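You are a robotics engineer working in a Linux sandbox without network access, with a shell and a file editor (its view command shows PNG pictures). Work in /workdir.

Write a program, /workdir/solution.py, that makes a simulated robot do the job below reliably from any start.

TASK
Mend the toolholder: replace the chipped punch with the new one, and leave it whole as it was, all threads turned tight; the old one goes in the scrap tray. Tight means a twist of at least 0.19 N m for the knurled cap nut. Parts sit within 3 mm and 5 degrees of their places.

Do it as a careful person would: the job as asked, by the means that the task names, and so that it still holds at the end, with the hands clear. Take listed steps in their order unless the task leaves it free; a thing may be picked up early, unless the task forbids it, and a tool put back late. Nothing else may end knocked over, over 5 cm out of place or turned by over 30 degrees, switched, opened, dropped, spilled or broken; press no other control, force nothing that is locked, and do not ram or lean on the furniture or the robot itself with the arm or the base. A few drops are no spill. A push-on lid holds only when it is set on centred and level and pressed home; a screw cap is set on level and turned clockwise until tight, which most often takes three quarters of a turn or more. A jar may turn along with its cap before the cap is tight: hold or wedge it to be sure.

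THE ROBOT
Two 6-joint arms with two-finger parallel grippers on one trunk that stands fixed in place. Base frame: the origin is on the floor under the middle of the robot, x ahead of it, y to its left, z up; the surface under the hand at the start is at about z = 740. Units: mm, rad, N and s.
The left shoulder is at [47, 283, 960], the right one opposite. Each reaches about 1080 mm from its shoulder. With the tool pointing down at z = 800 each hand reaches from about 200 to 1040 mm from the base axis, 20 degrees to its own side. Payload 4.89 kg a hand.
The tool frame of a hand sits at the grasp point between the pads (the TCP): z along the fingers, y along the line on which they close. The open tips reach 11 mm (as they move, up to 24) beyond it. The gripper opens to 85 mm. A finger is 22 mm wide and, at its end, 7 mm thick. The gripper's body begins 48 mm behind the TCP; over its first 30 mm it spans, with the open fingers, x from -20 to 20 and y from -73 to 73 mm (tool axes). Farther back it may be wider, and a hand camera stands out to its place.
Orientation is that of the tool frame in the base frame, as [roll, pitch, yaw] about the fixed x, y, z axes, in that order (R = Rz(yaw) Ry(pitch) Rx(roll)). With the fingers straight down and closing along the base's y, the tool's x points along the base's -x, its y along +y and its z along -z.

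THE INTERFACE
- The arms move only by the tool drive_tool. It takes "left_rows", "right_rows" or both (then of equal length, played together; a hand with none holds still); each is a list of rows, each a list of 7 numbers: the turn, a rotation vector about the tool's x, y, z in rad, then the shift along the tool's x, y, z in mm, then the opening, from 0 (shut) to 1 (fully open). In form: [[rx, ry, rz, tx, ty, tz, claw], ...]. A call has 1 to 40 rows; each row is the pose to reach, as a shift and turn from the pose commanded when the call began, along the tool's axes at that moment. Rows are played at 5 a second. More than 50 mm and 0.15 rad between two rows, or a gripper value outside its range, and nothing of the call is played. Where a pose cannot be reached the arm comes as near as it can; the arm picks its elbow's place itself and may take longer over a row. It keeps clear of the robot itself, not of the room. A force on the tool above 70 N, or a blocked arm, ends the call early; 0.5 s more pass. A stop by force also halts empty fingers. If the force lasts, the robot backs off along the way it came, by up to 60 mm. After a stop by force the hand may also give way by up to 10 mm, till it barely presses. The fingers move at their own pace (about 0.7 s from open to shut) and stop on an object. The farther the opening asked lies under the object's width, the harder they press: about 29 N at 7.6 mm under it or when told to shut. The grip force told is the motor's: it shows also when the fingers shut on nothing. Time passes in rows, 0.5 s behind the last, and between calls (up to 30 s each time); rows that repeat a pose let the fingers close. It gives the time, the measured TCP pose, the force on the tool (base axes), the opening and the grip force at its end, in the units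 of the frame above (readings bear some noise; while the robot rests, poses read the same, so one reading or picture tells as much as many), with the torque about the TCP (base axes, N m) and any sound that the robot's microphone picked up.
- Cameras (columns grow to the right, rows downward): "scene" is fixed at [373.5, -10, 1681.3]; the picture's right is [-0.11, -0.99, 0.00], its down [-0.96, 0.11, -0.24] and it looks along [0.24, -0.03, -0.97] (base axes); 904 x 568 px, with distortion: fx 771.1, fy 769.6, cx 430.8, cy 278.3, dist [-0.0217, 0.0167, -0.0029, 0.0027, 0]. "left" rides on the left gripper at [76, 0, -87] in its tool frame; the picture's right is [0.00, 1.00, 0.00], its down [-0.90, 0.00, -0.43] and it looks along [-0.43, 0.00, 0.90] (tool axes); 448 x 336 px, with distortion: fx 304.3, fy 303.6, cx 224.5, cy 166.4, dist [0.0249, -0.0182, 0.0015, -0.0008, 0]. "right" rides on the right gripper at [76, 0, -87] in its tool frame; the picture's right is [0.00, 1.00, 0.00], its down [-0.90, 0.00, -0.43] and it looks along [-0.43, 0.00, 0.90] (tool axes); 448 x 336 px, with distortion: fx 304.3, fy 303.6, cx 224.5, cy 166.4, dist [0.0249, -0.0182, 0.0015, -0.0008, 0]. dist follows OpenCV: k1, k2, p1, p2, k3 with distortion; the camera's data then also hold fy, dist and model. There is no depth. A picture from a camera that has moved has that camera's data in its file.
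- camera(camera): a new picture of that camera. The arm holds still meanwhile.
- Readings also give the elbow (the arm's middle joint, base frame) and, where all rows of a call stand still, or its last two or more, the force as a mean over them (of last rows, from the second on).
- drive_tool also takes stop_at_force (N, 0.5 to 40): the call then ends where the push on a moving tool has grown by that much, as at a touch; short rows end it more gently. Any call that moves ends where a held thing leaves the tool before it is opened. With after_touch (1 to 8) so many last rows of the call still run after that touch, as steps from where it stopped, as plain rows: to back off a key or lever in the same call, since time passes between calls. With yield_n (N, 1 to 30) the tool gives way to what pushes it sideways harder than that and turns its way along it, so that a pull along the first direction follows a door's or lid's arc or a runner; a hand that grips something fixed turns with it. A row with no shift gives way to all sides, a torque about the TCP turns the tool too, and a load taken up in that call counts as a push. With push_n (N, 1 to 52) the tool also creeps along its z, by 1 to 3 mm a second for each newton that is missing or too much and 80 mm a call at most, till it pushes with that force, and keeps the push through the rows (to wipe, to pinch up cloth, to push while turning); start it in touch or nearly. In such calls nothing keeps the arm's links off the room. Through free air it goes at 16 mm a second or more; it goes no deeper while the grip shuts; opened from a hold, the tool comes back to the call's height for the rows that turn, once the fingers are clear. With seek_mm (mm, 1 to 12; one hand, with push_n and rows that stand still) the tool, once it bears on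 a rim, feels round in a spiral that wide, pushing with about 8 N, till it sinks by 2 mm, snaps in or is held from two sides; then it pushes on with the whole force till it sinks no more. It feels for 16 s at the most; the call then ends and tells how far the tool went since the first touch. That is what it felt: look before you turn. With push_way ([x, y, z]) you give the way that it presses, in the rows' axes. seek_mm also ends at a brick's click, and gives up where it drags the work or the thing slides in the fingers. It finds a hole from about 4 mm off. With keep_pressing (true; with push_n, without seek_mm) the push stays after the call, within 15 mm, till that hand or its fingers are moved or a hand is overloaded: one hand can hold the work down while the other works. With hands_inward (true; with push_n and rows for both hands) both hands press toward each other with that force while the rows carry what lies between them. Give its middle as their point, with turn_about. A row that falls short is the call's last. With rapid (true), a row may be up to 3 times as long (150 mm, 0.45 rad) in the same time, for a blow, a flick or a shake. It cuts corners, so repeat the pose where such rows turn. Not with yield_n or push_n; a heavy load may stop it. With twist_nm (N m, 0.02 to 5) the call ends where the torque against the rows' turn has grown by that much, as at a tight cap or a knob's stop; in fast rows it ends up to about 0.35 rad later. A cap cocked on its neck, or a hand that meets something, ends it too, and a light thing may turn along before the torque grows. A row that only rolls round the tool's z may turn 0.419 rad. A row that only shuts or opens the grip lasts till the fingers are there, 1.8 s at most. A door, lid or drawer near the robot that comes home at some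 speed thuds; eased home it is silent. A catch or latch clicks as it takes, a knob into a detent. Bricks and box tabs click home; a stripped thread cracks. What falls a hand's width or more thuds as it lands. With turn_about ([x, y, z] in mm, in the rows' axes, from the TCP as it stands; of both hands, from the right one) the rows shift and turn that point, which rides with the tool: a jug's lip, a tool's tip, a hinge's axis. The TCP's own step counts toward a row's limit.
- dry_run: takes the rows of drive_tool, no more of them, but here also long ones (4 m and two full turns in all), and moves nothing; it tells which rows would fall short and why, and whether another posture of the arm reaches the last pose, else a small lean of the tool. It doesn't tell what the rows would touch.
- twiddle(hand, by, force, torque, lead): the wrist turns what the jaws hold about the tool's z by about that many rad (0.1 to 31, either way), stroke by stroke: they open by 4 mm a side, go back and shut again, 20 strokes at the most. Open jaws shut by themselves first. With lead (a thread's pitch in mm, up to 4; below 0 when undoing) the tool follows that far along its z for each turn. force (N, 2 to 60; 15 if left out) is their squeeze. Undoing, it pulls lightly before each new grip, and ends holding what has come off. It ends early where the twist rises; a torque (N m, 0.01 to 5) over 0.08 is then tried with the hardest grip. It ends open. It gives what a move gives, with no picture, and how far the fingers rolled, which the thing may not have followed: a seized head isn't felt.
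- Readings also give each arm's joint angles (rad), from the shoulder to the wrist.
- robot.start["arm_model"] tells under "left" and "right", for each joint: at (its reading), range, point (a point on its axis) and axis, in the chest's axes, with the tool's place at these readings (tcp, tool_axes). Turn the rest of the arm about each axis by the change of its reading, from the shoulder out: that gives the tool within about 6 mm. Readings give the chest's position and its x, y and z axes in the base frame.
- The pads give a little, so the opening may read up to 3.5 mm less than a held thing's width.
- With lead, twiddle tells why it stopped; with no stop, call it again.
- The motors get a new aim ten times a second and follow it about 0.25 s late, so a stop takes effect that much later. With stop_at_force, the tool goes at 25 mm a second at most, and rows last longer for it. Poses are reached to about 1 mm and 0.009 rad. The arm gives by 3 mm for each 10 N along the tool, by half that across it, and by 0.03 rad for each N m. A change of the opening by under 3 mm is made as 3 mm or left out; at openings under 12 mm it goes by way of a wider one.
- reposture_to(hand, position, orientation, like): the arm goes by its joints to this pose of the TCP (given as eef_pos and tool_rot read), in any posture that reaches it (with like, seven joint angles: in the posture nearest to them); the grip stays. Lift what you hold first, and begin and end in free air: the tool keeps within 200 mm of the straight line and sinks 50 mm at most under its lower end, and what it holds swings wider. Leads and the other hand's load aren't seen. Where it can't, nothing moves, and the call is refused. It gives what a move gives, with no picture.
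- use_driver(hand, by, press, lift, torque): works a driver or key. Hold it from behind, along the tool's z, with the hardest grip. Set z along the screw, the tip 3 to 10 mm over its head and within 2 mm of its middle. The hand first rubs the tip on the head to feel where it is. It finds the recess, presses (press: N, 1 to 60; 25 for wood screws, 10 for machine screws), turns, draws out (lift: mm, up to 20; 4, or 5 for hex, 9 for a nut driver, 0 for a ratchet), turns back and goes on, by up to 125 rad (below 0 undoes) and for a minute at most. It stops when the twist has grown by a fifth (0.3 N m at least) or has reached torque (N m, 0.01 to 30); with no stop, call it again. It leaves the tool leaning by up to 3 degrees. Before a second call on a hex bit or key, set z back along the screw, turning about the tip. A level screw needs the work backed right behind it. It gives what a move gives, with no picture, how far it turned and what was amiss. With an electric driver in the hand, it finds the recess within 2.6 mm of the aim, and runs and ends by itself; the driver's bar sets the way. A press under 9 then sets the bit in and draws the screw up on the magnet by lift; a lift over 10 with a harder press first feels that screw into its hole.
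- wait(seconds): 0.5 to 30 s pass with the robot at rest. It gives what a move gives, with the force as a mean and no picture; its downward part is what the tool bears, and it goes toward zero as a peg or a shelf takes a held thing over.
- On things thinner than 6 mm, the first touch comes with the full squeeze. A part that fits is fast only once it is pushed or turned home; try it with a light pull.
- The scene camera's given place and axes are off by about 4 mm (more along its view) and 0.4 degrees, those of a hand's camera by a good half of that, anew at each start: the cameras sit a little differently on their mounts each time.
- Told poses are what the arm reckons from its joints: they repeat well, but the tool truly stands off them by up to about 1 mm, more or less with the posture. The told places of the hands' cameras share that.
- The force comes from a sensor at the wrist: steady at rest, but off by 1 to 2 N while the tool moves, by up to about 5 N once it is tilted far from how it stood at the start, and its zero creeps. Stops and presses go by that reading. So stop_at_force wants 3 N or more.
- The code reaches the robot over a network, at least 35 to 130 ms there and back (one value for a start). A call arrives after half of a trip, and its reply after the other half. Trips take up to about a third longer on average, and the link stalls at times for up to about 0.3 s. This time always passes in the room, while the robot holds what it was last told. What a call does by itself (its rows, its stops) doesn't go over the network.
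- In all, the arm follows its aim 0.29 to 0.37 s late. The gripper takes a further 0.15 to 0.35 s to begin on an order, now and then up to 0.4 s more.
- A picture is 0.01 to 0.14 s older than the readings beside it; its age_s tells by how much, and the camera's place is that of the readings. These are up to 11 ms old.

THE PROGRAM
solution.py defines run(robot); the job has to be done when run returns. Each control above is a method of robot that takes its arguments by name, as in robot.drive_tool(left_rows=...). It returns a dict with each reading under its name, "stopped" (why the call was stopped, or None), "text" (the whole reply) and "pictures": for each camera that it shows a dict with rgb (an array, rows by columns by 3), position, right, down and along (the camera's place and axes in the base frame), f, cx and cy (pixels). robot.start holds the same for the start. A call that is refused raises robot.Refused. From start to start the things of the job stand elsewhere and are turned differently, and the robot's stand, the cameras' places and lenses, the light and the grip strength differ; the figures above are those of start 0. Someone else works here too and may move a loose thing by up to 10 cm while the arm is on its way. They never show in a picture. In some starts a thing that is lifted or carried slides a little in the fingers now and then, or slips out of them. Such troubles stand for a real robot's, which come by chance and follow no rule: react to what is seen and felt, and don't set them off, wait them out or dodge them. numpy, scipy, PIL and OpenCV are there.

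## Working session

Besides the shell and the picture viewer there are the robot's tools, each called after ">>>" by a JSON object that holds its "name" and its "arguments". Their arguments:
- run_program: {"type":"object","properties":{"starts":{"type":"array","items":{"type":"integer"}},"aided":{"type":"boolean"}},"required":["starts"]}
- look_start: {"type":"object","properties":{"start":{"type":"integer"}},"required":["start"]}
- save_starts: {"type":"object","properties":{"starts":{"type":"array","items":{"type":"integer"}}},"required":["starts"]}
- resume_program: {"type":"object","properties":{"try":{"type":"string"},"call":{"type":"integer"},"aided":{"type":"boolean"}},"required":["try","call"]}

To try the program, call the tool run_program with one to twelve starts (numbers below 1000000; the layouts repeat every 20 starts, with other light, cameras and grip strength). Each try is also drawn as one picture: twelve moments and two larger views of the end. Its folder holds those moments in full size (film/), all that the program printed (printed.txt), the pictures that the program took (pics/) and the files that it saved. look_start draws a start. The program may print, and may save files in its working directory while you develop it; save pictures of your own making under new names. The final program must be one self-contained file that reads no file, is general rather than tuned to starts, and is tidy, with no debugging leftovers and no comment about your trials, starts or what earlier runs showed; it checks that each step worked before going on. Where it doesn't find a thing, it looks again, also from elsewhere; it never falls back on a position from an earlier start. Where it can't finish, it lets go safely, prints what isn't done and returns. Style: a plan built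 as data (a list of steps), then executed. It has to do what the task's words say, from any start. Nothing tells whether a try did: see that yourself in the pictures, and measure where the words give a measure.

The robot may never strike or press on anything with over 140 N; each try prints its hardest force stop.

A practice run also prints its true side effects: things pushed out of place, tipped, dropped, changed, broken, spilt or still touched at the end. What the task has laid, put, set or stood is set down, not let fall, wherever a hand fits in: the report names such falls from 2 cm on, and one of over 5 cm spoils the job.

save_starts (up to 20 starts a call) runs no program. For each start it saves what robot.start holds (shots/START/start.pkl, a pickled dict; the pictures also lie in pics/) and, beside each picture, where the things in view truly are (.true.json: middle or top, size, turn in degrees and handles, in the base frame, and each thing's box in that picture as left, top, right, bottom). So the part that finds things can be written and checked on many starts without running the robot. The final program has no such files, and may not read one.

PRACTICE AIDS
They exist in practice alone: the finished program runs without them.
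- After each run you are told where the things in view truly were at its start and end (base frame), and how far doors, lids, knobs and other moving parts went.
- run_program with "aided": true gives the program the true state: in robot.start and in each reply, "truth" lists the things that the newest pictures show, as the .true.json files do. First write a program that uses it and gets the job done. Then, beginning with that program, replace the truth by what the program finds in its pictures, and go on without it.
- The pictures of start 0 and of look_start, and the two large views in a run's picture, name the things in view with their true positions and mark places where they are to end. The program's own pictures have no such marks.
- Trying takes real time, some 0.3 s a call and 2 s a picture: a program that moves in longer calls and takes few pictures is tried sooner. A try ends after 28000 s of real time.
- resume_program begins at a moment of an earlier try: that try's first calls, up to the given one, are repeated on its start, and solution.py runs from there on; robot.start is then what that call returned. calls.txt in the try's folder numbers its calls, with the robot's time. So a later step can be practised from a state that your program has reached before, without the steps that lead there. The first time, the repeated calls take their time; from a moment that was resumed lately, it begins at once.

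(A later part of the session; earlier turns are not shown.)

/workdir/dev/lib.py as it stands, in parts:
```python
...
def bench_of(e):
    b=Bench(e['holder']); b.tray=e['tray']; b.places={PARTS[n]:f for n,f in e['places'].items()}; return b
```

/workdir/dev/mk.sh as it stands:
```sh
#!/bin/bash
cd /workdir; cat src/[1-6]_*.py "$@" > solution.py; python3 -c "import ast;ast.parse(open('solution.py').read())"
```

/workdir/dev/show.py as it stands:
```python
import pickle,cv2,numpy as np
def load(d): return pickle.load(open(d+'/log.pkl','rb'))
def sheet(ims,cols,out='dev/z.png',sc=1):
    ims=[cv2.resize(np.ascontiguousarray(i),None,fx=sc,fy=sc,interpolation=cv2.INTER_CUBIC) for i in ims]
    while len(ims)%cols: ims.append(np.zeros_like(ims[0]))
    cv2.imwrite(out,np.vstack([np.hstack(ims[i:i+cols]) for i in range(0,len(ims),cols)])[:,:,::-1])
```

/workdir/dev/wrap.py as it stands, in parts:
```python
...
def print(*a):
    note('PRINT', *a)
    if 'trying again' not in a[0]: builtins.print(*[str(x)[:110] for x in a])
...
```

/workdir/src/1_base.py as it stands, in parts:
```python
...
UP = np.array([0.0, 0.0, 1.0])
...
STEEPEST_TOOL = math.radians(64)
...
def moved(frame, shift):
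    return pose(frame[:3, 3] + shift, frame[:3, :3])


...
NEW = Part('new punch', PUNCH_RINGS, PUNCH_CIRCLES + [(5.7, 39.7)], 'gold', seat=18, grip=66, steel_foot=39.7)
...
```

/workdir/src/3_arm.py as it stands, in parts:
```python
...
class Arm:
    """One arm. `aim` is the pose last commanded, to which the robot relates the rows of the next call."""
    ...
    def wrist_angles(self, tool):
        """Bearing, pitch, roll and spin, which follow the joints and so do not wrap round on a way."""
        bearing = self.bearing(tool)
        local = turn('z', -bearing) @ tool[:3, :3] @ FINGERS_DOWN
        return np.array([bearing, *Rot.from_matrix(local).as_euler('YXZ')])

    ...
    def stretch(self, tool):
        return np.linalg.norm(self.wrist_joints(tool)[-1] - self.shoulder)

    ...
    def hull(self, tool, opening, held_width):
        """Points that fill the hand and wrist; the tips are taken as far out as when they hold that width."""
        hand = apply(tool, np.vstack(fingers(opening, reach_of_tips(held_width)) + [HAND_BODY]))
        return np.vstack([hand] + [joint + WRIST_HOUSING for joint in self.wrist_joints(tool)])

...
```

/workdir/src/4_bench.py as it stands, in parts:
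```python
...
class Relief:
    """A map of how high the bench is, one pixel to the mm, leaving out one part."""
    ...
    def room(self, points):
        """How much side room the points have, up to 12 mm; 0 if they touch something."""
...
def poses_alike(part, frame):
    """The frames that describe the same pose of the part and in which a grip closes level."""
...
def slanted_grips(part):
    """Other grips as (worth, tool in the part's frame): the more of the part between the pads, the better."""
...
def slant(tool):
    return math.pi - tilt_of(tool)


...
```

```bash
cd /workdir && dev/mk.sh && wc -l solution.py && grep -n "open(\|pickle\|truth" solution.py; cp solution.py dev/solution_v1.py
```

```text
1387 solution.py
```

>>> {"name": "run_program", "arguments": {"starts": [1000,1001,1002,1003,1004,1005,1006,1007,1008,1009]}}

```text
start 1000: the program ran to its end; ended at 515 s after 226 calls; force stops 0; side effects: none; picture: runs/026_start1000/film.png
truly, at the start (base frame, mm): punch middle [629.0, 145.0, 789.0], turned 171.0 degrees; knurled cap nut middle [610.0, 10.0, 805.0], turned -90.0 degrees; chipped punch middle [610.0, 10.0, 807.0], turned -90.0 degrees; holder scrap top [620.0, -185.0, 756.0], turned -90.0 degrees; scrap tray middle [620.0, -185.0, 766.0], turned -90.0 degrees; toolholder middle [610.0, 10.0, 774.0], turned -90.0 degrees; toolholder board middle [610.0, 10.0, 749.0], turned -90.0 degrees; toolholder leaflet middle [866.0, -9.0, 873.0], turned -89.0 degrees
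truly, at the end (base frame, mm): punch middle [610.0, 11.0, 807.0], turned 170.0 degrees; knurled cap nut middle [610.0, 11.0, 804.0], turned -167.0 degrees; chipped punch middle [624.0, -185.0, 765.0], turned -21.0 degrees; holder scrap top [620.0, -185.0, 756.0], turned -90.0 degrees; toolholder middle [610.0, 11.0, 774.0], turned -91.0 degrees; cloth middle [526.0, -670.0, 761.0], its own corners [[436.0, -755.0, 750.0], [436.0, -649.0, 747.0], [604.0, -664.0, 741.0], [538.0, -773.0, 746.0]], 23% lying open; toolholder board middle [610.0, 10.0, 749.0], turned -90.0 degrees; toolholder leaflet middle [866.0, -9.0, 873.0], turned -89.0 degrees
The toolholder is mended.

start 1001: the program ran to its end; ended at 512 s after 222 calls; force stops 0; side effects: none; picture: runs/026_start1001/film.png
truly, at the start (base frame, mm): punch middle [715.0, 131.0, 789.0], turned 31.0 degrees; knurled cap nut middle [660.0, 10.0, 805.0], turned -90.0 degrees; chipped punch middle [660.0, 10.0, 807.0], turned -90.0 degrees; holder scrap top [670.0, -185.0, 756.0], turned -90.0 degrees; scrap tray middle [670.0, -185.0, 766.0], turned -90.0 degrees; toolholder middle [660.0, 10.0, 774.0], turned -90.0 degrees; toolholder board middle [660.0, 10.0, 749.0], turned -90.0 degrees
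truly, at the end (base frame, mm): punch middle [660.0, 10.0, 807.0], turned 30.0 degrees; knurled cap nut middle [660.0, 10.0, 804.0], turned 179.0 degrees; chipped punch middle [673.0, -186.0, 765.0], turned -22.0 degrees; holder scrap top [670.0, -185.0, 756.0], turned -90.0 degrees; cloth middle [576.0, -670.0, 761.0], its own corners [[486.0, -755.0, 750.0], [486.0, -649.0, 747.0], [654.0, -665.0, 741.0], [588.0, -773.0, 746.0]], 23% lying open; toolholder middle [660.0, 10.0, 774.0], turned -91.0 degrees; toolholder board middle [660.0, 10.0, 749.0], turned -90.0 degrees
The toolholder is mended.

start 1002: the program ran to its end; ended at 526 s after 228 calls; force stops 0; side effects: none; picture: runs/026_start1002/film.png
truly, at the start (base frame, mm): punch middle [673.0, -165.0, 789.0], turned 19.0 degrees; knurled cap nut middle [610.0, -90.0, 805.0], turned -90.0 degrees; chipped punch middle [610.0, -90.0, 807.0], turned -90.0 degrees; holder scrap top [620.0, -285.0, 756.0], turned -90.0 degrees; scrap tray middle [620.0, -285.0, 766.0], turned -90.0 degrees; toolholder middle [610.0, -90.0, 774.0], turned -90.0 degrees; toolholder board middle [610.0, -90.0, 749.0], turned -90.0 degrees
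truly, at the end (base frame, mm): punch middle [610.0, -91.0, 807.0], turned 14.0 degrees; knurled cap nut middle [610.0, -90.0, 804.0], turned -166.0 degrees; chipped punch middle [619.0, -285.0, 765.0], turned -22.0 degrees; holder scrap top [620.0, -285.0, 756.0], turned -90.0 degrees; toolholder middle [610.0, -90.0, 774.0], turned -91.0 degrees; toolholder board middle [610.0, -90.0, 749.0], turned -90.0 degrees; cloth middle [526.0, -770.0, 761.0], its own corners [[436.0, -855.0, 750.0], [436.0, -749.0, 747.0], [604.0, -765.0, 741.0], [538.0, -873.0, 746.0]], 23% lying open; scrap tray middle [620.0, -285.0, 766.0], turned -90.0 degrees
take off the washer: the washer slipped out; trying again
The toolholder is mended.

start 1003: the program ran to its end; ended at 533 s after 236 calls; force stops 0; side effects: none; picture: runs/026_start1003/film.png
truly, at the start (base frame, mm): punch middle [937.0, 125.0, 789.0], turned 66.0 degrees; knurled cap nut middle [860.0, 60.0, 805.0], turned -90.0 degrees; chipped punch middle [860.0, 60.0, 807.0], turned -90.0 degrees; holder scrap top [870.0, -135.0, 756.0], turned -90.0 degrees; scrap tray middle [870.0, -135.0, 766.0], turned -90.0 degrees; cloth middle [776.0, -620.0, 761.0], its own corners [[686.0, -704.0, 750.0], [686.0, -598.0, 747.0], [854.0, -614.0, 741.0], [788.0, -723.0, 746.0]], 23% lying open
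truly, at the end (base frame, mm): punch middle [860.0, 60.0, 807.0], turned 65.0 degrees; knurled cap nut middle [860.0, 60.0, 804.0], turned 172.0 degrees; chipped punch middle [872.0, -133.0, 765.0], turned -2.0 degrees; holder scrap top [870.0, -135.0, 756.0], turned -90.0 degrees
The toolholder is mended.

start 1004: the program ran to its end; ended at 512 s after 218 calls; force stops 0; side effects: none; picture: runs/026_start1004/film.png
truly, at the start (base frame, mm): punch middle [631.0, 234.0, 789.0], turned -125.0 degrees; knurled cap nut middle [660.0, 110.0, 805.0], turned -90.0 degrees; chipped punch middle [660.0, 110.0, 807.0], turned -90.0 degrees; holder scrap top [670.0, -85.0, 756.0], turned -90.0 degrees; scrap tray middle [670.0, -85.0, 766.0], turned -90.0 degrees; toolholder middle [660.0, 110.0, 774.0], turned -90.0 degrees; toolholder board middle [660.0, 110.0, 749.0], turned -90.0 degrees; toolholder leaflet middle [904.0, 133.0, 873.0], turned -90.0 degrees
truly, at the end (base frame, mm): punch middle [660.0, 110.0, 807.0], turned -133.0 degrees; knurled cap nut middle [660.0, 110.0, 804.0], turned 175.0 degrees; chipped punch middle [670.0, -85.0, 764.0], turned -21.0 degrees; holder scrap top [670.0, -85.0, 756.0], turned -90.0 degrees; cloth middle [576.0, -570.0, 761.0], its own corners [[486.0, -655.0, 750.0], [486.0, -549.0, 747.0], [654.0, -565.0, 741.0], [588.0, -673.0, 746.0]], 23% lying open; toolholder middle [660.0, 110.0, 774.0], turned -91.0 degrees; toolholder board middle [660.0, 110.0, 749.0], turned -90.0 degrees; toolholder leaflet middle [904.0, 133.0, 873.0], turned -90.0 degrees
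The toolholder is mended.

start 1005: the program ran to its end; ended at 497 s after 225 calls; force stops 0; side effects: none; picture: runs/026_start1005/film.png
truly, at the start (base frame, mm): punch middle [778.0, 183.0, 789.0], turned 158.0 degrees; knurled cap nut middle [660.0, 60.0, 805.0], turned -90.0 degrees; chipped punch middle [660.0, 60.0, 807.0], turned -90.0 degrees; holder scrap top [670.0, -135.0, 756.0], turned -90.0 degrees; scrap tray middle [670.0, -135.0, 766.0], turned -90.0 degrees; toolholder middle [660.0, 60.0, 774.0], turned -90.0 degrees; toolholder board middle [660.0, 60.0, 749.0], turned -90.0 degrees
truly, at the end (base frame, mm): punch middle [660.0, 60.0, 807.0], turned 156.0 degrees; knurled cap nut middle [660.0, 60.0, 804.0], turned 179.0 degrees; chipped punch middle [674.0, -136.0, 765.0], turned -22.0 degrees; holder scrap top [670.0, -135.0, 756.0], turned -90.0 degrees; cloth middle [576.0, -620.0, 761.0], its own corners [[486.0, -705.0, 750.0], [486.0, -599.0, 747.0], [654.0, -615.0, 741.0], [588.0, -723.0, 746.0]], 23% lying open; toolholder middle [660.0, 60.0, 774.0], turned -91.0 degrees; toolholder board middle [660.0, 60.0, 749.0], turned -90.0 degrees
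The toolholder is mended.

start 1006: the program ran to its end; ended at 530 s after 223 calls; force stops 0; side effects: none; picture: runs/026_start1006/film.png
truly, at the start (base frame, mm): punch middle [725.0, -50.0, 789.0], turned -1.0 degrees; knurled cap nut middle [660.0, -40.0, 805.0], turned -90.0 degrees; chipped punch middle [660.0, -40.0, 807.0], turned -90.0 degrees; holder scrap top [670.0, -235.0, 756.0], turned -90.0 degrees; scrap tray middle [670.0, -235.0, 766.0], turned -90.0 degrees; toolholder middle [660.0, -40.0, 774.0], turned -90.0 degrees; toolholder board middle [660.0, -40.0, 749.0], turned -90.0 degrees; cloth middle [576.0, -720.0, 761.0], its own corners [[486.0, -805.0, 750.0], [486.0, -699.0, 747.0], [654.0, -715.0, 741.0], [588.0, -823.0, 746.0]], 23% lying open; toolholder leaflet middle [914.0, -49.0, 873.0], turned -88.0 degrees
truly, at the end (base frame, mm): punch middle [660.0, -39.0, 807.0], turned -9.0 degrees; knurled cap nut middle [660.0, -40.0, 804.0], turned -169.0 degrees; chipped punch middle [670.0, -235.0, 765.0], turned -21.0 degrees; holder scrap top [670.0, -235.0, 756.0], turned -90.0 degrees; toolholder middle [660.0, -40.0, 774.0], turned -91.0 degrees; toolholder board middle [660.0, -40.0, 749.0], turned -90.0 degrees; cloth middle [576.0, -720.0, 761.0], its own corners [[486.0, -805.0, 750.0], [486.0, -699.0, 747.0], [654.0, -715.0, 741.0], [588.0, -823.0, 746.0]], 23% lying open; toolholder leaflet middle [914.0, -49.0, 873.0], turned -88.0 degrees
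The toolholder is mended.

start 1007: the program ran to its end; ended at 502 s after 222 calls; force stops 0; side effects: none; picture: runs/026_start1007/film.png
truly, at the start (base frame, mm): punch middle [729.0, 80.0, 789.0], turned -56.0 degrees; knurled cap nut middle [710.0, -90.0, 805.0], turned -90.0 degrees; chipped punch middle [710.0, -90.0, 807.0], turned -90.0 degrees; holder scrap top [720.0, -285.0, 756.0], turned -90.0 degrees; toolholder middle [710.0, -90.0, 774.0], turned -90.0 degrees; scrap tray middle [720.0, -285.0, 766.0], turned -90.0 degrees; toolholder board middle [710.0, -90.0, 749.0], turned -90.0 degrees; toolholder leaflet middle [965.0, -40.0, 873.0], turned -91.0 degrees
truly, at the end (base frame, mm): punch middle [710.0, -90.0, 807.0], turned -57.0 degrees; knurled cap nut middle [710.0, -90.0, 804.0], turned -167.0 degrees; chipped punch middle [718.0, -284.0, 765.0], turned -22.0 degrees; holder scrap top [720.0, -285.0, 756.0], turned -90.0 degrees; toolholder middle [710.0, -90.0, 774.0], turned -91.0 degrees; toolholder board middle [710.0, -90.0, 749.0], turned -90.0 degrees; toolholder leaflet middle [965.0, -40.0, 873.0], turned -91.0 degrees; cloth middle [626.0, -770.0, 761.0], its own corners [[536.0, -855.0, 750.0], [536.0, -749.0, 747.0], [704.0, -765.0, 741.0], [638.0, -873.0, 746.0]], 23% lying open
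The toolholder is mended.

start 1008: the program ran to its end; ended at 656 s after 270 calls; force stops 0; side effects: none; picture: runs/026_start1008/film.png
truly, at the start (base frame, mm): punch middle [694.0, 26.0, 789.0], turned 117.0 degrees; knurled cap nut middle [660.0, 110.0, 805.0], turned -90.0 degrees; chipped punch middle [660.0, 110.0, 807.0], turned -90.0 degrees; holder scrap top [670.0, -85.0, 756.0], turned -90.0 degrees; scrap tray middle [670.0, -85.0, 766.0], turned -90.0 degrees; toolholder middle [660.0, 110.0, 774.0], turned -90.0 degrees; toolholder board middle [660.0, 110.0, 749.0], turned -90.0 degrees; toolholder leaflet middle [923.0, 126.0, 873.0], turned -90.0 degrees
truly, at the end (base frame, mm): punch middle [660.0, 111.0, 807.0], turned 115.0 degrees; knurled cap nut middle [660.0, 111.0, 804.0], turned 140.0 degrees; chipped punch middle [668.0, -85.0, 765.0], turned 20.0 degrees; holder scrap top [670.0, -85.0, 756.0], turned -90.0 degrees; cloth middle [576.0, -570.0, 761.0], its own corners [[486.0, -655.0, 750.0], [486.0, -549.0, 747.0], [654.0, -565.0, 741.0], [588.0, -673.0, 746.0]], 23% lying open; toolholder middle [660.0, 111.0, 774.0], turned -91.0 degrees; toolholder board middle [660.0, 110.0, 749.0], turned -90.0 degrees; toolholder leaflet middle [923.0, 126.0, 873.0], turned -90.0 degrees
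unscrew the cap nut and put it aside: the cap nut slipped out; trying again
unscrew the cap nut and put it aside: the arm was stopped: stopped in row 3 (left hand): the force on the tool changed by as much as was asked; the commanded pose now lies on the row's line, as far along as the tool got; trying again
put the sleeve back: the sleeve slipped out; trying again
put the washer back: the washer slipped out; trying again
The toolholder is mended.

start 1009: the program ran to its end; ended at 535 s after 234 calls; force stops 0; side effects: none; picture: runs/026_start1009/film.png
truly, at the start (base frame, mm): punch middle [732.0, 219.0, 789.0], turned 76.0 degrees; knurled cap nut middle [610.0, 10.0, 805.0], turned -90.0 degrees; chipped punch middle [610.0, 10.0, 807.0], turned -90.0 degrees; holder scrap top [620.0, -185.0, 756.0], turned -90.0 degrees; scrap tray middle [620.0, -185.0, 766.0], turned -90.0 degrees; toolholder middle [610.0, 10.0, 774.0], turned -90.0 degrees; toolholder board middle [610.0, 10.0, 749.0], turned -90.0 degrees; toolholder leaflet middle [859.0, -58.0, 873.0], turned -90.0 degrees
truly, at the end (base frame, mm): knurled cap nut middle [610.0, 10.0, 804.0], turned -166.0 degrees; chipped punch middle [619.0, -184.0, 765.0], turned -21.0 degrees; holder scrap top [620.0, -185.0, 756.0], turned -90.0 degrees; cloth middle [526.0, -670.0, 761.0], its own corners [[436.0, -755.0, 750.0], [436.0, -649.0, 747.0], [604.0, -665.0, 741.0], [538.0, -773.0, 746.0]], 23% lying open
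The toolholder is mended.
```

View /workdir/runs/026_start1009/film.png

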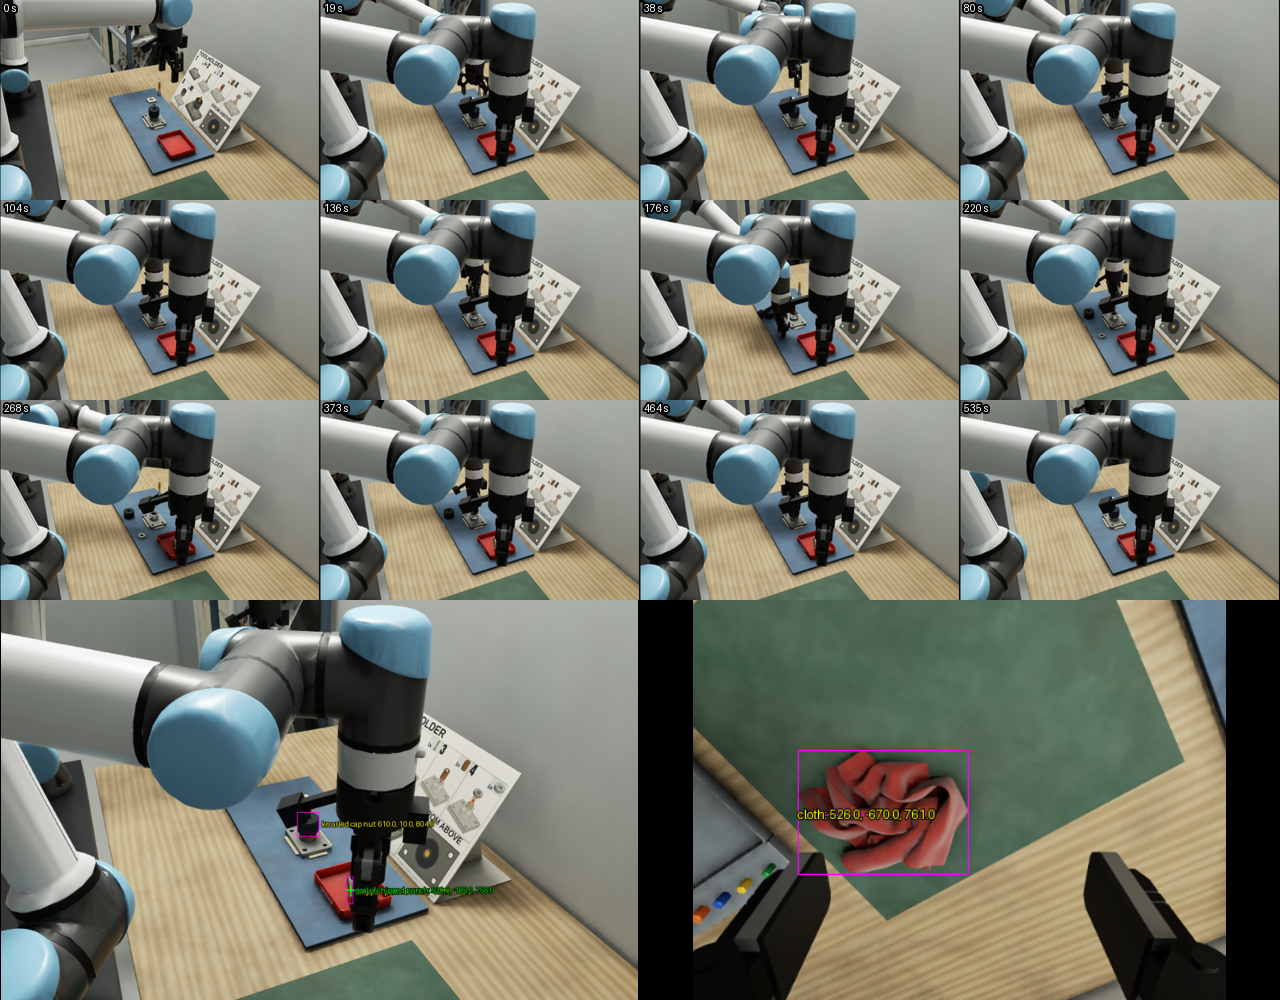

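View /workdir/runs/026_start1008/film.png

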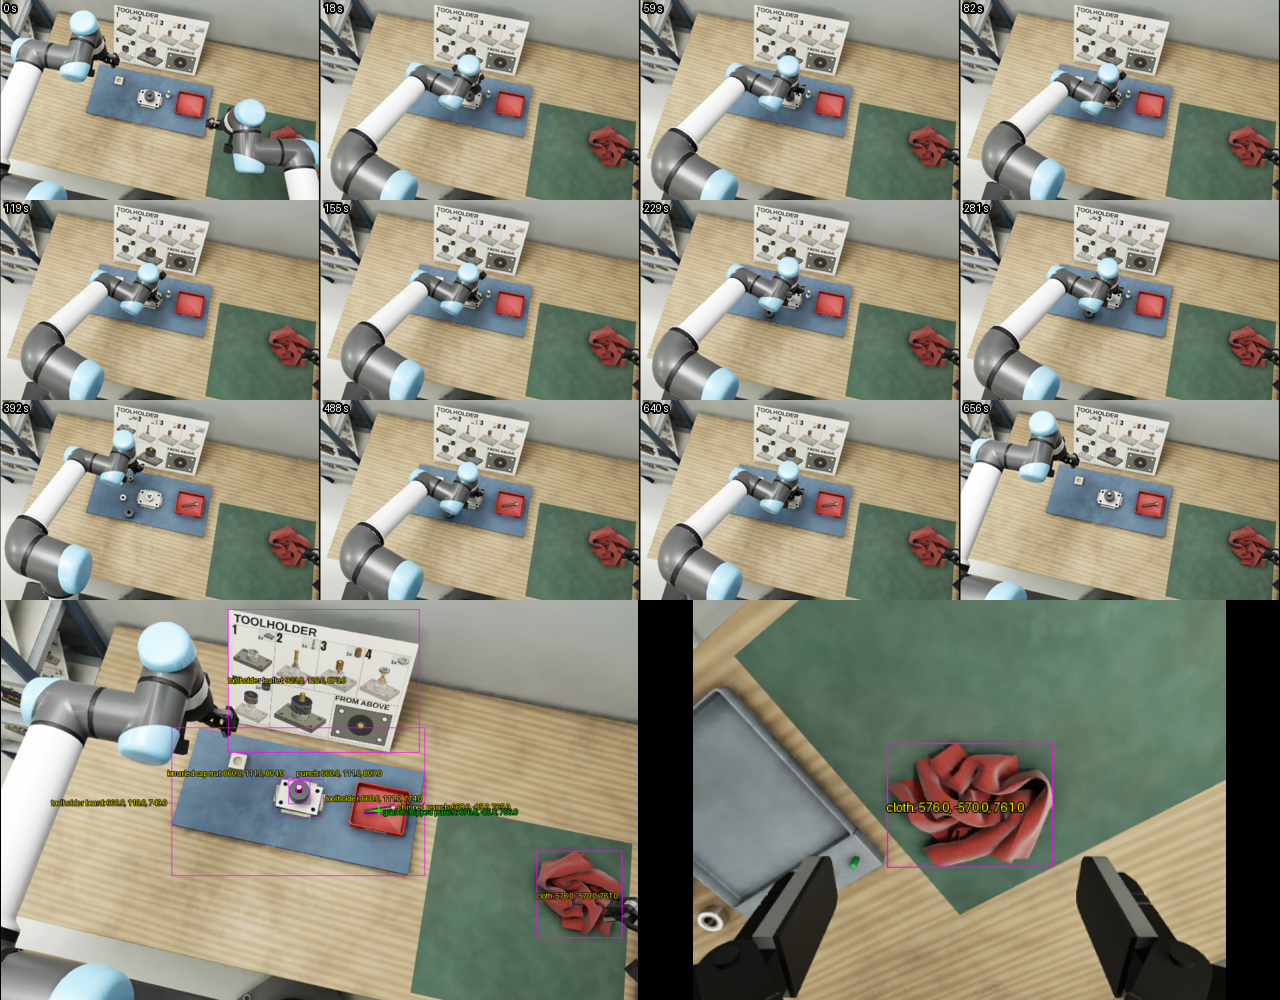

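```bash
cd /workdir && ls runs/026_start1009/ runs/026_start1009/pics | tail -30; cat runs/026_start1009/printed.txt; tail -5 runs/026_start1009/calls.txt | cut -c1-200
```

```text
150_left.json
150_left.png
151_scene.json
151_scene.png
153_left.json
153_left.png
155_left.json
155_left.png
157_left.json
157_left.png
173_left.json
173_left.png
175_left.json
175_left.png
191_left.json
191_left.png
193_left.json
193_left.png
209_left.json
209_left.png
211_left.json
211_left.png
269_left.json
269_left.png
271_left.json
271_left.png
272_scene.json
272_scene.png
274_left.json
274_left.png
The toolholder is mended.
230 528.1 s camera
231 530.0 s drive_tool
232 530.1 s camera
233 531.3 s drive_tool
234 534.6 s drive_tool
```

```bash
cd /workdir && python3 -c "
import cv2,numpy as np
d='runs/026_start1009/pics/'
a=[cv2.imread(d+n) for n in ('209_left.png','274_left.png')]
s=cv2.imread(d+'272_scene.png'); s=cv2.resize(s,(896,563))
cv2.imwrite('dev/z.png',np.vstack([np.hstack(a),s]))"
```

```text
(no output)
```

View /workdir/dev/z.png

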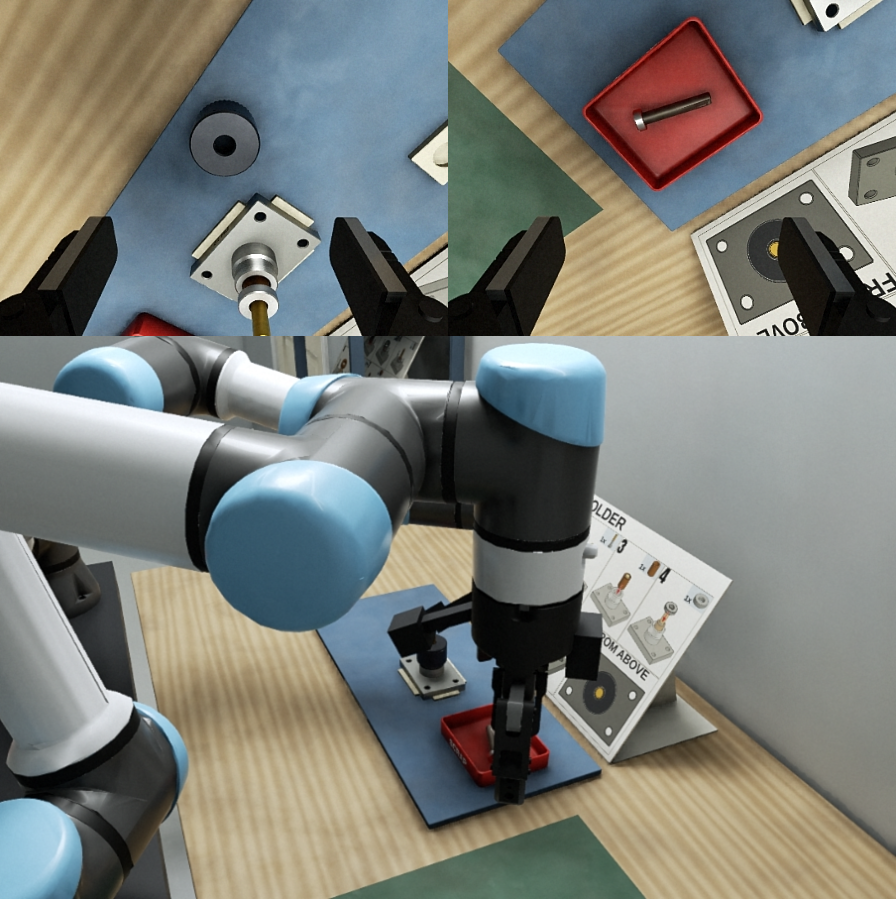

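```bash
cd /workdir && cat dev/o.sh dev/pv.py dev/res.py; dev/o.sh 025_start205 225 262 | cut -c1-220 | head -60
```

```text
#!/bin/bash
# o.sh run from to
sed 's/(left hand): the force on the tool changed by as much as.*/touch/; s/stop_at_force/saf/; s/cpu [0-9.]*$//; s/; the commanded pose is now.*//' /workdir/runs/$1/out.txt | awk -v a=${2:-0} -v b=${3:-99999} '{c=substr($1,2)+0; if(c>=a&&c<=b) print}' | cut -c1-200
from lib import *
L=load('runs/'+sys.argv[1]); n=sys.argv[2]; T=[]
for e in L:
    if any(int(a.split('-')[0])<=e['call']<=int(a.split('-')[-1]) for a in sys.argv[3:]):
        im=np.asarray(e['pic']['rgb']).copy(); t=e['truth'].get(n)
        cv2.putText(im,'%d %s t%s'%(e['call'],t and t['centre'],t and t['tilt']),(3,14),0,0.45,(255,255,0),1); T.append(im)
while len(T)%3: T.append(np.zeros_like(T[0]))
cv2.imwrite('dev/z.png',np.vstack([np.hstack(T[i:i+3]) for i in range(0,len(T),3)])[...,::-1])
"""res.py RUN CALL [last step]: solution.py that goes on from that call with the logged state."""
import sys,pickle,subprocess,re,numpy as np
run,call=sys.argv[1],int(sys.argv[2]); L=pickle.load(open(f'/workdir/runs/{run}/log.pkl','rb'))
e=[e for e in L if e['call']>=call][0]
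f=lambda a:'np.array(%r)'%(np.asarray(a).tolist(),)
open('/workdir/dev/x.py','w').write(f'''
_init = Job.__init__
def _resumed(self, robot):
    _init(self, robot); self.mount, self.white = {f(e['mount'])}, {f(e['white'])}
    self.bench = Bench({f(e['holder'])}); self.bench.tray = {f(e['tray'])}
    P = {{p.name: p for p in (OLD, NEW, SLEEVE, WASHER, NUT)}}
    self.bench.places = {{{", ".join("P[%r]: %s"%(n,f(m)) for n,m in e['places'].items())}}}
Job.__init__ = _resumed
_k = [s.words for s in PLAN].index({e['step']!r})
PLAN[:] = PLAN[_k:_k + {int(sys.argv[3]) if len(sys.argv)>3 else 99}]
''')
subprocess.run(['/workdir/dev/mk.sh','dev/wrap.py','dev/x.py']+sys.argv[4:]); print(e['step'])
[227 496] candidates cap nut 2 -> ((0.53, [566.7 138.9 751.1] t6))
[227 496] recognise cap nut 2 -> (0.50, [568.4 141.8 752.7] t0)
[227 496] inspect cap nut [567.6 140.6 752. ] t0 -> [568.4 141.8 752. ] t0 TRUE [568.0, 141.0, 768.0] t0 err [0.4 0.8 0.5] 
[230 507]    drive 22 {'saf': 6} [568.9, 141.5, 783.1] F [0.8, 0.3, 0.0] tw 0.04 w 61.2  
[231 508]    drive 1 {} [568.8, 141.3, 783.3] F [0.8, -0.1, -0.1] tw 0.03 w 48.8  
[231 508] close_on cap nut [568.4 141.8 752. ] t0 -> None  
[232 514]    drive 22 {'saf': 9} [568.2, 141.8, 890.0] F [0.9, 0.3, -2.5] tw 0.01 w 48.8  
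[232 514] INJECT drop cap nut 4
[233 517]    drive 5 {} [641.7, 78.1, 890.1] F [0.5, 0.4, -0.4] tw 0.01 w 57.2 the held thing left the tool 
[233 517] PRINT set the cap nut on: the cap nut slipped out; trying again
[234 518]    drive 1 {} [641.7, 78.1, 890.1] F [0.4, 0.4, -0.4] tw 0.01 w 61.2  
[240 527] candidates cap nut 2 -> ((0.21, [839.6  42.1 758.7] t43), (0.14, [816.4  27.6 758. ] t45), (0.11, [815.3  54.8 757.5] t46))
[240 527] recognise cap nut 2 -> (0.14, [843.7  36.  755. ] t40)
[240 527] inspect cap nut [644.1  76.  768.8] t6 -> None  
[243 537]    drive 20 {'saf': 4} [660.0, 61.4, 840.1] F [0.1, 0.4, 0.8] tw 0.03 w 15.2 stopped in row 20 touch
[243 537] gauge 15 69.40 -> 64.00  
[243 537] straighten cap nut -> None  
[246 540] candidates cap nut 1 -> ((0.32, [863.6  18.7 779.9] t129), (0.30, [865.  -12.2 779.2] t128), (0.29, [861.7  84.  771.3] t99))
[250 547] candidates cap nut 2 -> ((0.29, [859.2  83.3 763.3] t95), (0.22, [837.4  34.5 762.6] t80), (0.17, [832.1  -2.2 763.1] t99))
[250 547] recognise cap nut 2 -> (0.12, [860.7  46.6 764.6] t90)
[250 547] inspect cap nut [863.6  18.7 779.9] t129 1.00 -> None  
[254 554] candidates cap nut 2 -> ((0.27, [853.5  84.9 762.9] t98), (0.21, [838.9 -32.  760.2] t78), (0.20, [838.4  21.  765.7] t97))
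[254 554] recognise cap nut 2 -> (0.06, [839.  -11.3 758.6] t77)
[254 554] inspect cap nut [865.  -12.2 779.2] t128 1.00 -> None  
[260 563] candidates cap nut 2 -> ((0.27, [835.8 153.7 765.1] t85), (0.24, [886.2 -61.  761. ] t61), (0.22, [838.4  49.7 764.1] t100))
[260 563] recognise cap nut 2 -> (0.09, [857.8  45.9 769. ] t95)
[260 563] inspect cap nut [861.7  84.  771.3] t99 1.00 -> None  
[262 568] candidates cap nut 1 -> ((0.29, [631.9  55.  788.9] t119), (0.14, [805.  204.  757.2] t42), (0.13, [636.4 121.2 776.9] t90))
```

View /workdir/runs/025_start205/film.png

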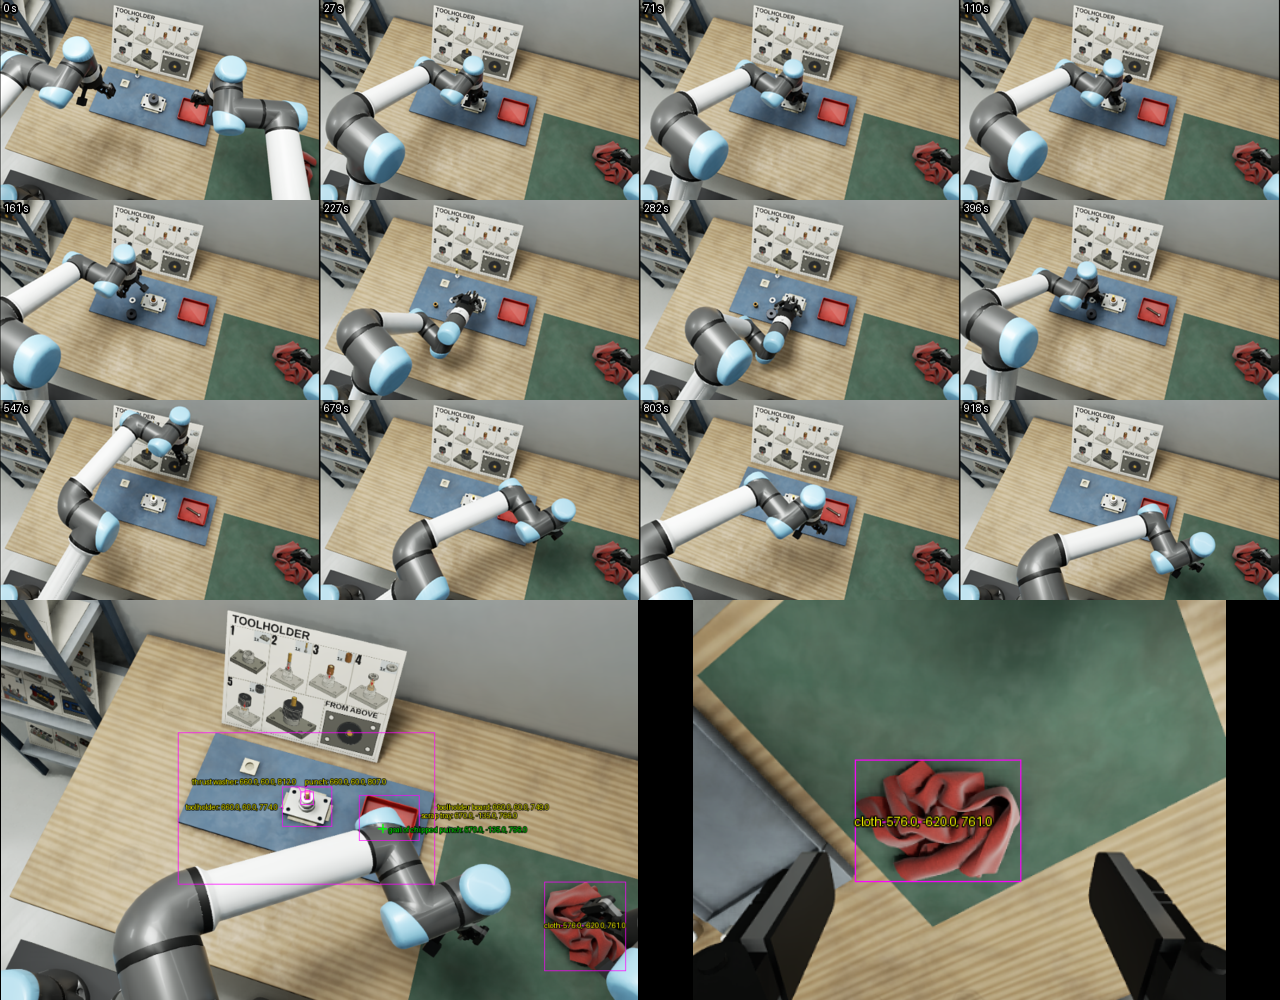

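```bash
cd /workdir && cat dev/lib.py dev/t1.py dev/ed.py; dev/o.sh 025_start203 195 222 | cut -c1-200 | grep -v candidates | head -30
```

```text
import sys,glob,json,time,pickle; sys.path.insert(0,'/workdir/dev')
from show import load,sheet
for f in sorted(glob.glob('/workdir/src/[1-5]_*.py')): exec(compile(open(f).read(),f,'exec'))
np.set_printoptions(suppress=True,linewidth=170,precision=2)
def draw(view,shape,frame,pad=14,col=(0,255,0),text=''):
    pts,px,n=traces(shape,view,np.linalg.inv(view.frame)@frame)
    if not len(px): return np.zeros((300,300,3),np.uint8)
    c=px.mean(0); r=int(max(np.ptp(px,axis=0))/2+pad)
    k=300/(2*r)
    M=np.array([[k,0,150-k*c[0]],[0,k,150-k*c[1]]])
    im=cv2.warpAffine(view.rgb,M,(300,300),flags=cv2.INTER_CUBIC)
    im=(255*(im.clip(0,255)/255)**0.75).astype(np.uint8)
    for p in px[::2]*k+M[:,2]: cv2.circle(im,(int(p[0]*16),int(p[1]*16)),14,col,-1,cv2.LINE_AA,4)
    cv2.putText(im,text,(3,14),0,0.45,(255,255,0),1)
    return im
def truth_of(s):
    d={}
    for f in glob.glob(f'/workdir/shots/{s}/pics/*.true.json'): d.update({t['name']:t for t in json.load(open(f))['things']})
    return d
PARTS={p.name:p for p in (OLD,NEW,SLEEVE,WASHER,NUT)}
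def view_of(e):
    v=View(e['pic'],e['mount'],e['white'])
    for q in fingers(e['width'] - 4, reach_of_tips(e['width']) + 2): v.cover(apply(e['pose'], q * [1.1, 1, 1]))
    return v
def bench_of(e):
    b=Bench(e['holder']); b.tray=e['tray']; b.places={PARTS[n]:f for n,f in e['places'].items()}; return b
from lib import *
class R: start=pickle.load(open(glob.glob('shots/0/start.pkl')[0],'rb'))
arm=Arm(R,'left')
for d in sorted(glob.glob('runs/023_*')+glob.glob('runs/018_*')):
    e=[e for e in load(d) if 'lay the' in e['step']][0]; bench=bench_of(e); part=OLD
    floor = apply(bench.tray, TRAY_FLOOR * UP)
    lengthwise = math.degrees(math.atan2(bench.tray[1, 1], bench.tray[0, 1])) + np.r_[-40:41:20, 140:221:20]
    out=[]
    for way in (partial(lying, headings=lengthwise), lying):
        t=time.time(); p=plan_move(arm,Relief(bench,part),part,bench.places[part],[way(part,floor)])
        out.append(p and 'head %.0f slant %.0f %.0f grip %s room %d %d t %.1f'%(math.degrees(math.atan2(p.goal[1,2],p.goal[0,2])),math.degrees(slant(p.start@p.grip)),math.degrees(slant(p.goal@p.grip)),p.grip[:3,3].round(),Relief(bench,part).room(arm.hull(p.start@p.grip,24,12)),Relief(bench,part).room(arm.hull(p.goal@p.grip,24,12)),time.time()-t))
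    print(d[5:],*out,sep=' | ')
def edit(p, pairs):
    s=open(p).read()
    for a,b in pairs:
        if isinstance(a,tuple):
            i=s.index(a[0]); j=s.index(a[1],i); s=s[:i]+b+s[j:]
        else:
            assert a in s,(p,a); s=s.replace(a,b)
    open(p,'w').write(s)
[196 399] recognise new punch 2 -> (0.05, [1026.4   -1.3  751.1] t94)
[196 399] inspect new punch [915.1  45.9 759. ] t45 1.00 -> None  
[206 415] recognise new punch 2 -> (0.24, [877.1  65.9 810.1] t136)
[206 415] inspect new punch [919.1  43.1 756.6] t40 1.00 -> [877.1  65.9 809.2] t136 TRUE [901.0, 54.0, 782.0] t136 err [-0.9  0.7  0.5] 
[206 415] hunt new punch [859.3  60.5 806.7] 1.00 -> [877.1  65.9 809.2] t136  
[208 418] PRINT put in the new punch: the hand cannot get at the new punch; trying again
[213 425] recognise new punch 2 -> (0.24, [877.4  65.7 808.9] t136)
[213 425] inspect new punch [877.1  65.9 809.2] t136 -> [877.4  65.7 809.2] t136 TRUE [901.0, 54.0, 782.0] t136 err [-0.6  0.6  0.5] 
[215 429] PRINT put in the new punch: the hand cannot get at the new punch; trying again
[220 438] recognise new punch 2 -> (0.23, [877.2  65.4 809.7] t136)
[220 438] inspect new punch [877.4  65.7 809.2] t136 -> [877.2  65.4 809.4] t136 TRUE [901.0, 54.0, 782.0] t136 err [-0.7  0.5  0.6] 
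[222 442] PRINT put in the new punch: the hand cannot get at the new punch; trying again
```

```bash
cd /workdir && cat > dev/t2.py <<'E'
from lib import *
class R: start=pickle.load(open(glob.glob('shots/0/start.pkl')[0],'rb'))
arm=Arm(R,'left')
e=[e for e in load('runs/025_start203') if e['call']>=213][0]; bench=bench_of(e); part=NEW
frame=bench.places[part]; relief=Relief(bench,part)
print(frame, bench.centre)
for w,g in slanted_grips(part)[::9]:
    for s in poses_alike(part,frame):
        t=s@g
        if slant(t)<STEEPEST_TOOL:
            print('%.0f'%w,g[:3,3],'slant %.0f'%math.degrees(slant(t)),'stretch %.0f %.0f'%(arm.stretch(t),arm.stretch(moved(t,95*UP))),'spin %.1f'%arm.wrist_angles(t)[3],'room',relief.room(arm.hull(t,part.width+12,part.width)))
E
python3 dev/t2.py | head -70
```

```text
[[ -0.65   0.44   0.62 877.11]
 [  0.32   0.9   -0.3   65.91]
 [ -0.69   0.    -0.72 809.18]
 [  0.     0.     0.     1.  ]] [859.48  60.71 751.7 ]
21 [-2.9   0.   15.09] slant 29 stretch 687 694 spin -0.2 room 0
21 [-2.9   0.   15.09] slant 59 stretch 638 627 spin 3.0 room 0
22 [-3.93  0.   26.02] slant 29 stretch 695 702 spin -0.2 room 1
22 [-3.93  0.   26.02] slant 59 stretch 647 634 spin 3.0 room 0
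21 [-4.71  0.   23.13] slant 29 stretch 694 700 spin -0.2 room 3
21 [-4.71  0.   23.13] slant 59 stretch 644 631 spin 3.0 room 0
21 [-5.49  0.   20.23] slant 29 stretch 692 699 spin -0.2 room 1
21 [-5.49  0.   20.23] slant 59 stretch 641 629 spin 3.0 room 0
21 [-6.26  0.   17.33] slant 29 stretch 691 698 spin -0.2 room 3
21 [-6.26  0.   17.33] slant 59 stretch 638 626 spin 3.0 room 0
21 [-7.04  0.   14.43] slant 29 stretch 690 697 spin -0.2 room 1
21 [-7.04  0.   14.43] slant 59 stretch 635 623 spin 3.0 room 0
20 [-7.81  0.   11.54] slant 29 stretch 688 696 spin -0.2 room 3
20 [-7.81  0.   11.54] slant 59 stretch 632 621 spin 3.0 room 0
19 [-6.6   0.   44.07] slant 14 stretch 761 771 spin -0.2 room 0
20 [-8.1   0.   41.48] slant 14 stretch 761 771 spin -0.2 room 0
20 [-9.6   0.   38.88] slant 14 stretch 760 771 spin -0.2 room 0
20 [-11.1    0.    36.28] slant 14 stretch 759 771 spin -0.2 room 0
18 [-12.6    0.    33.68] slant 14 stretch 759 770 spin -0.2 room 12
17 [-14.1    0.    31.08] slant 14 stretch 758 770 spin -0.2 room 12
19 [-7.91  0.   47.59] slant 1 stretch 827 840 spin -0.2 room 0
19 [-10.04   0.    45.46] slant 1 stretch 827 840 spin -0.2 room 0
19 [-12.16   0.    43.34] slant 1 stretch 828 841 spin -0.2 room 0
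18 [-14.28   0.    41.22] slant 1 stretch 828 842 spin -0.2 room 0
15 [-16.4   0.   39.1] slant 1 stretch 828 842 spin -0.2 room 12
11 [-18.52   0.    36.98] slant 1 stretch 829 843 spin -0.2 room 12
6 [-20.64   0.    34.86] slant 1 stretch 829 844 spin -0.2 room 12
19 [-11.43   0.    48.9 ] slant 16 stretch 899 912 spin -0.2 room 0
19 [-14.02   0.    47.4 ] slant 16 stretch 900 914 spin -0.2 room 0
19 [-16.62   0.    45.9 ] slant 16 stretch 901 915 spin -0.2 room 0
13 [-19.22   0.    44.4 ] slant 16 stretch 902 916 spin -0.2 room 6
8 [-21.82   0.    42.9 ] slant 16 stretch 903 918 spin -0.2 room 12
19 [-11.78   0.    52.34] slant 31 stretch 969 981 spin -0.1 room 0
19 [-14.68   0.    51.57] slant 31 stretch 971 983 spin -0.1 room 0
19 [-17.57   0.    50.79] slant 31 stretch 973 985 spin -0.1 room 1
19 [-20.47   0.    50.01] slant 31 stretch 975 987 spin -0.1 room 6
9 [-23.37   0.    49.24] slant 31 stretch 976 989 spin -0.1 room 6
21 [-13.19   0.    25.9 ] slant 46 stretch 1018 1029 spin -0.1 room 0
21 [-16.19   0.    25.9 ] slant 46 stretch 1020 1032 spin -0.1 room 0
21 [-19.19   0.    25.9 ] slant 46 stretch 1022 1034 spin -0.1 room 1
21 [-22.19   0.    25.9 ] slant 46 stretch 1025 1037 spin -0.1 room 6
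21 [-11.78   0.    29.06] slant 61 stretch 1075 1083 spin -0.1 room 0
21 [-14.68   0.    29.83] slant 61 stretch 1078 1086 spin -0.1 room 0
21 [-17.57   0.    30.61] slant 61 stretch 1081 1089 spin -0.1 room 0
21 [-20.47   0.    31.39] slant 61 stretch 1083 1091 spin -0.1 room 0
11 [-23.37   0.    32.16] slant 61 stretch 1086 1094 spin -0.1 room 0
19 [12.74  0.   58.91] slant 61 stretch 1096 1102 spin 3.1 room 0
19 [15.64  0.   59.69] slant 61 stretch 1099 1105 spin 3.1 room 0
19 [18.54  0.   60.47] slant 61 stretch 1101 1107 spin 3.1 room 0
15 [21.44  0.   61.24] slant 61 stretch 1104 1110 spin 3.1 room 0
21 [11.19  0.   40.7 ] slant 46 stretch 1026 1036 spin 3.0 room 0
21 [14.19  0.   40.7 ] slant 46 stretch 1028 1039 spin 3.0 room 0
21 [17.19  0.   40.7 ] slant 46 stretch 1030 1041 spin 3.0 room 0
21 [20.19  0.   40.7 ] slant 46 stretch 1033 1044 spin 3.0 room 0
21 [23.19  0.   40.7 ] slant 46 stretch 1035 1046 spin 3.0 room 0
21 [12.74  0.   37.29] slant 31 stretch 960 974 spin 3.0 room 0
21 [15.64  0.   36.51] slant 31 stretch 962 976 spin 3.0 room 6
21 [18.54  0.   35.73] slant 31 stretch 964 978 spin 3.0 room 6
18 [21.44  0.   34.96] slant 31 stretch 966 980 spin 3.0 room 12
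6 [24.33  0.   48.98] slant 31 stretch 977 990 spin 3.0 room 6
19 [11.43  0.   48.9 ] slant 16 stretch 899 912 spin 3.0 room 0
19 [14.02  0.   47.4 ] slant 16 stretch 900 914 spin 3.0 room 0
19 [16.62  0.   45.9 ] slant 16 stretch 901 915 spin 3.0 room 0
13 [19.22  0.   44.4 ] slant 16 stretch 902 916 spin 3.0 room 6
8 [21.82  0.   42.9 ] slant 16 stretch 903 918 spin 3.0 room 12
19 [ 8.62  0.   46.88] slant 1 stretch 827 840 spin 3.0 room 0
```

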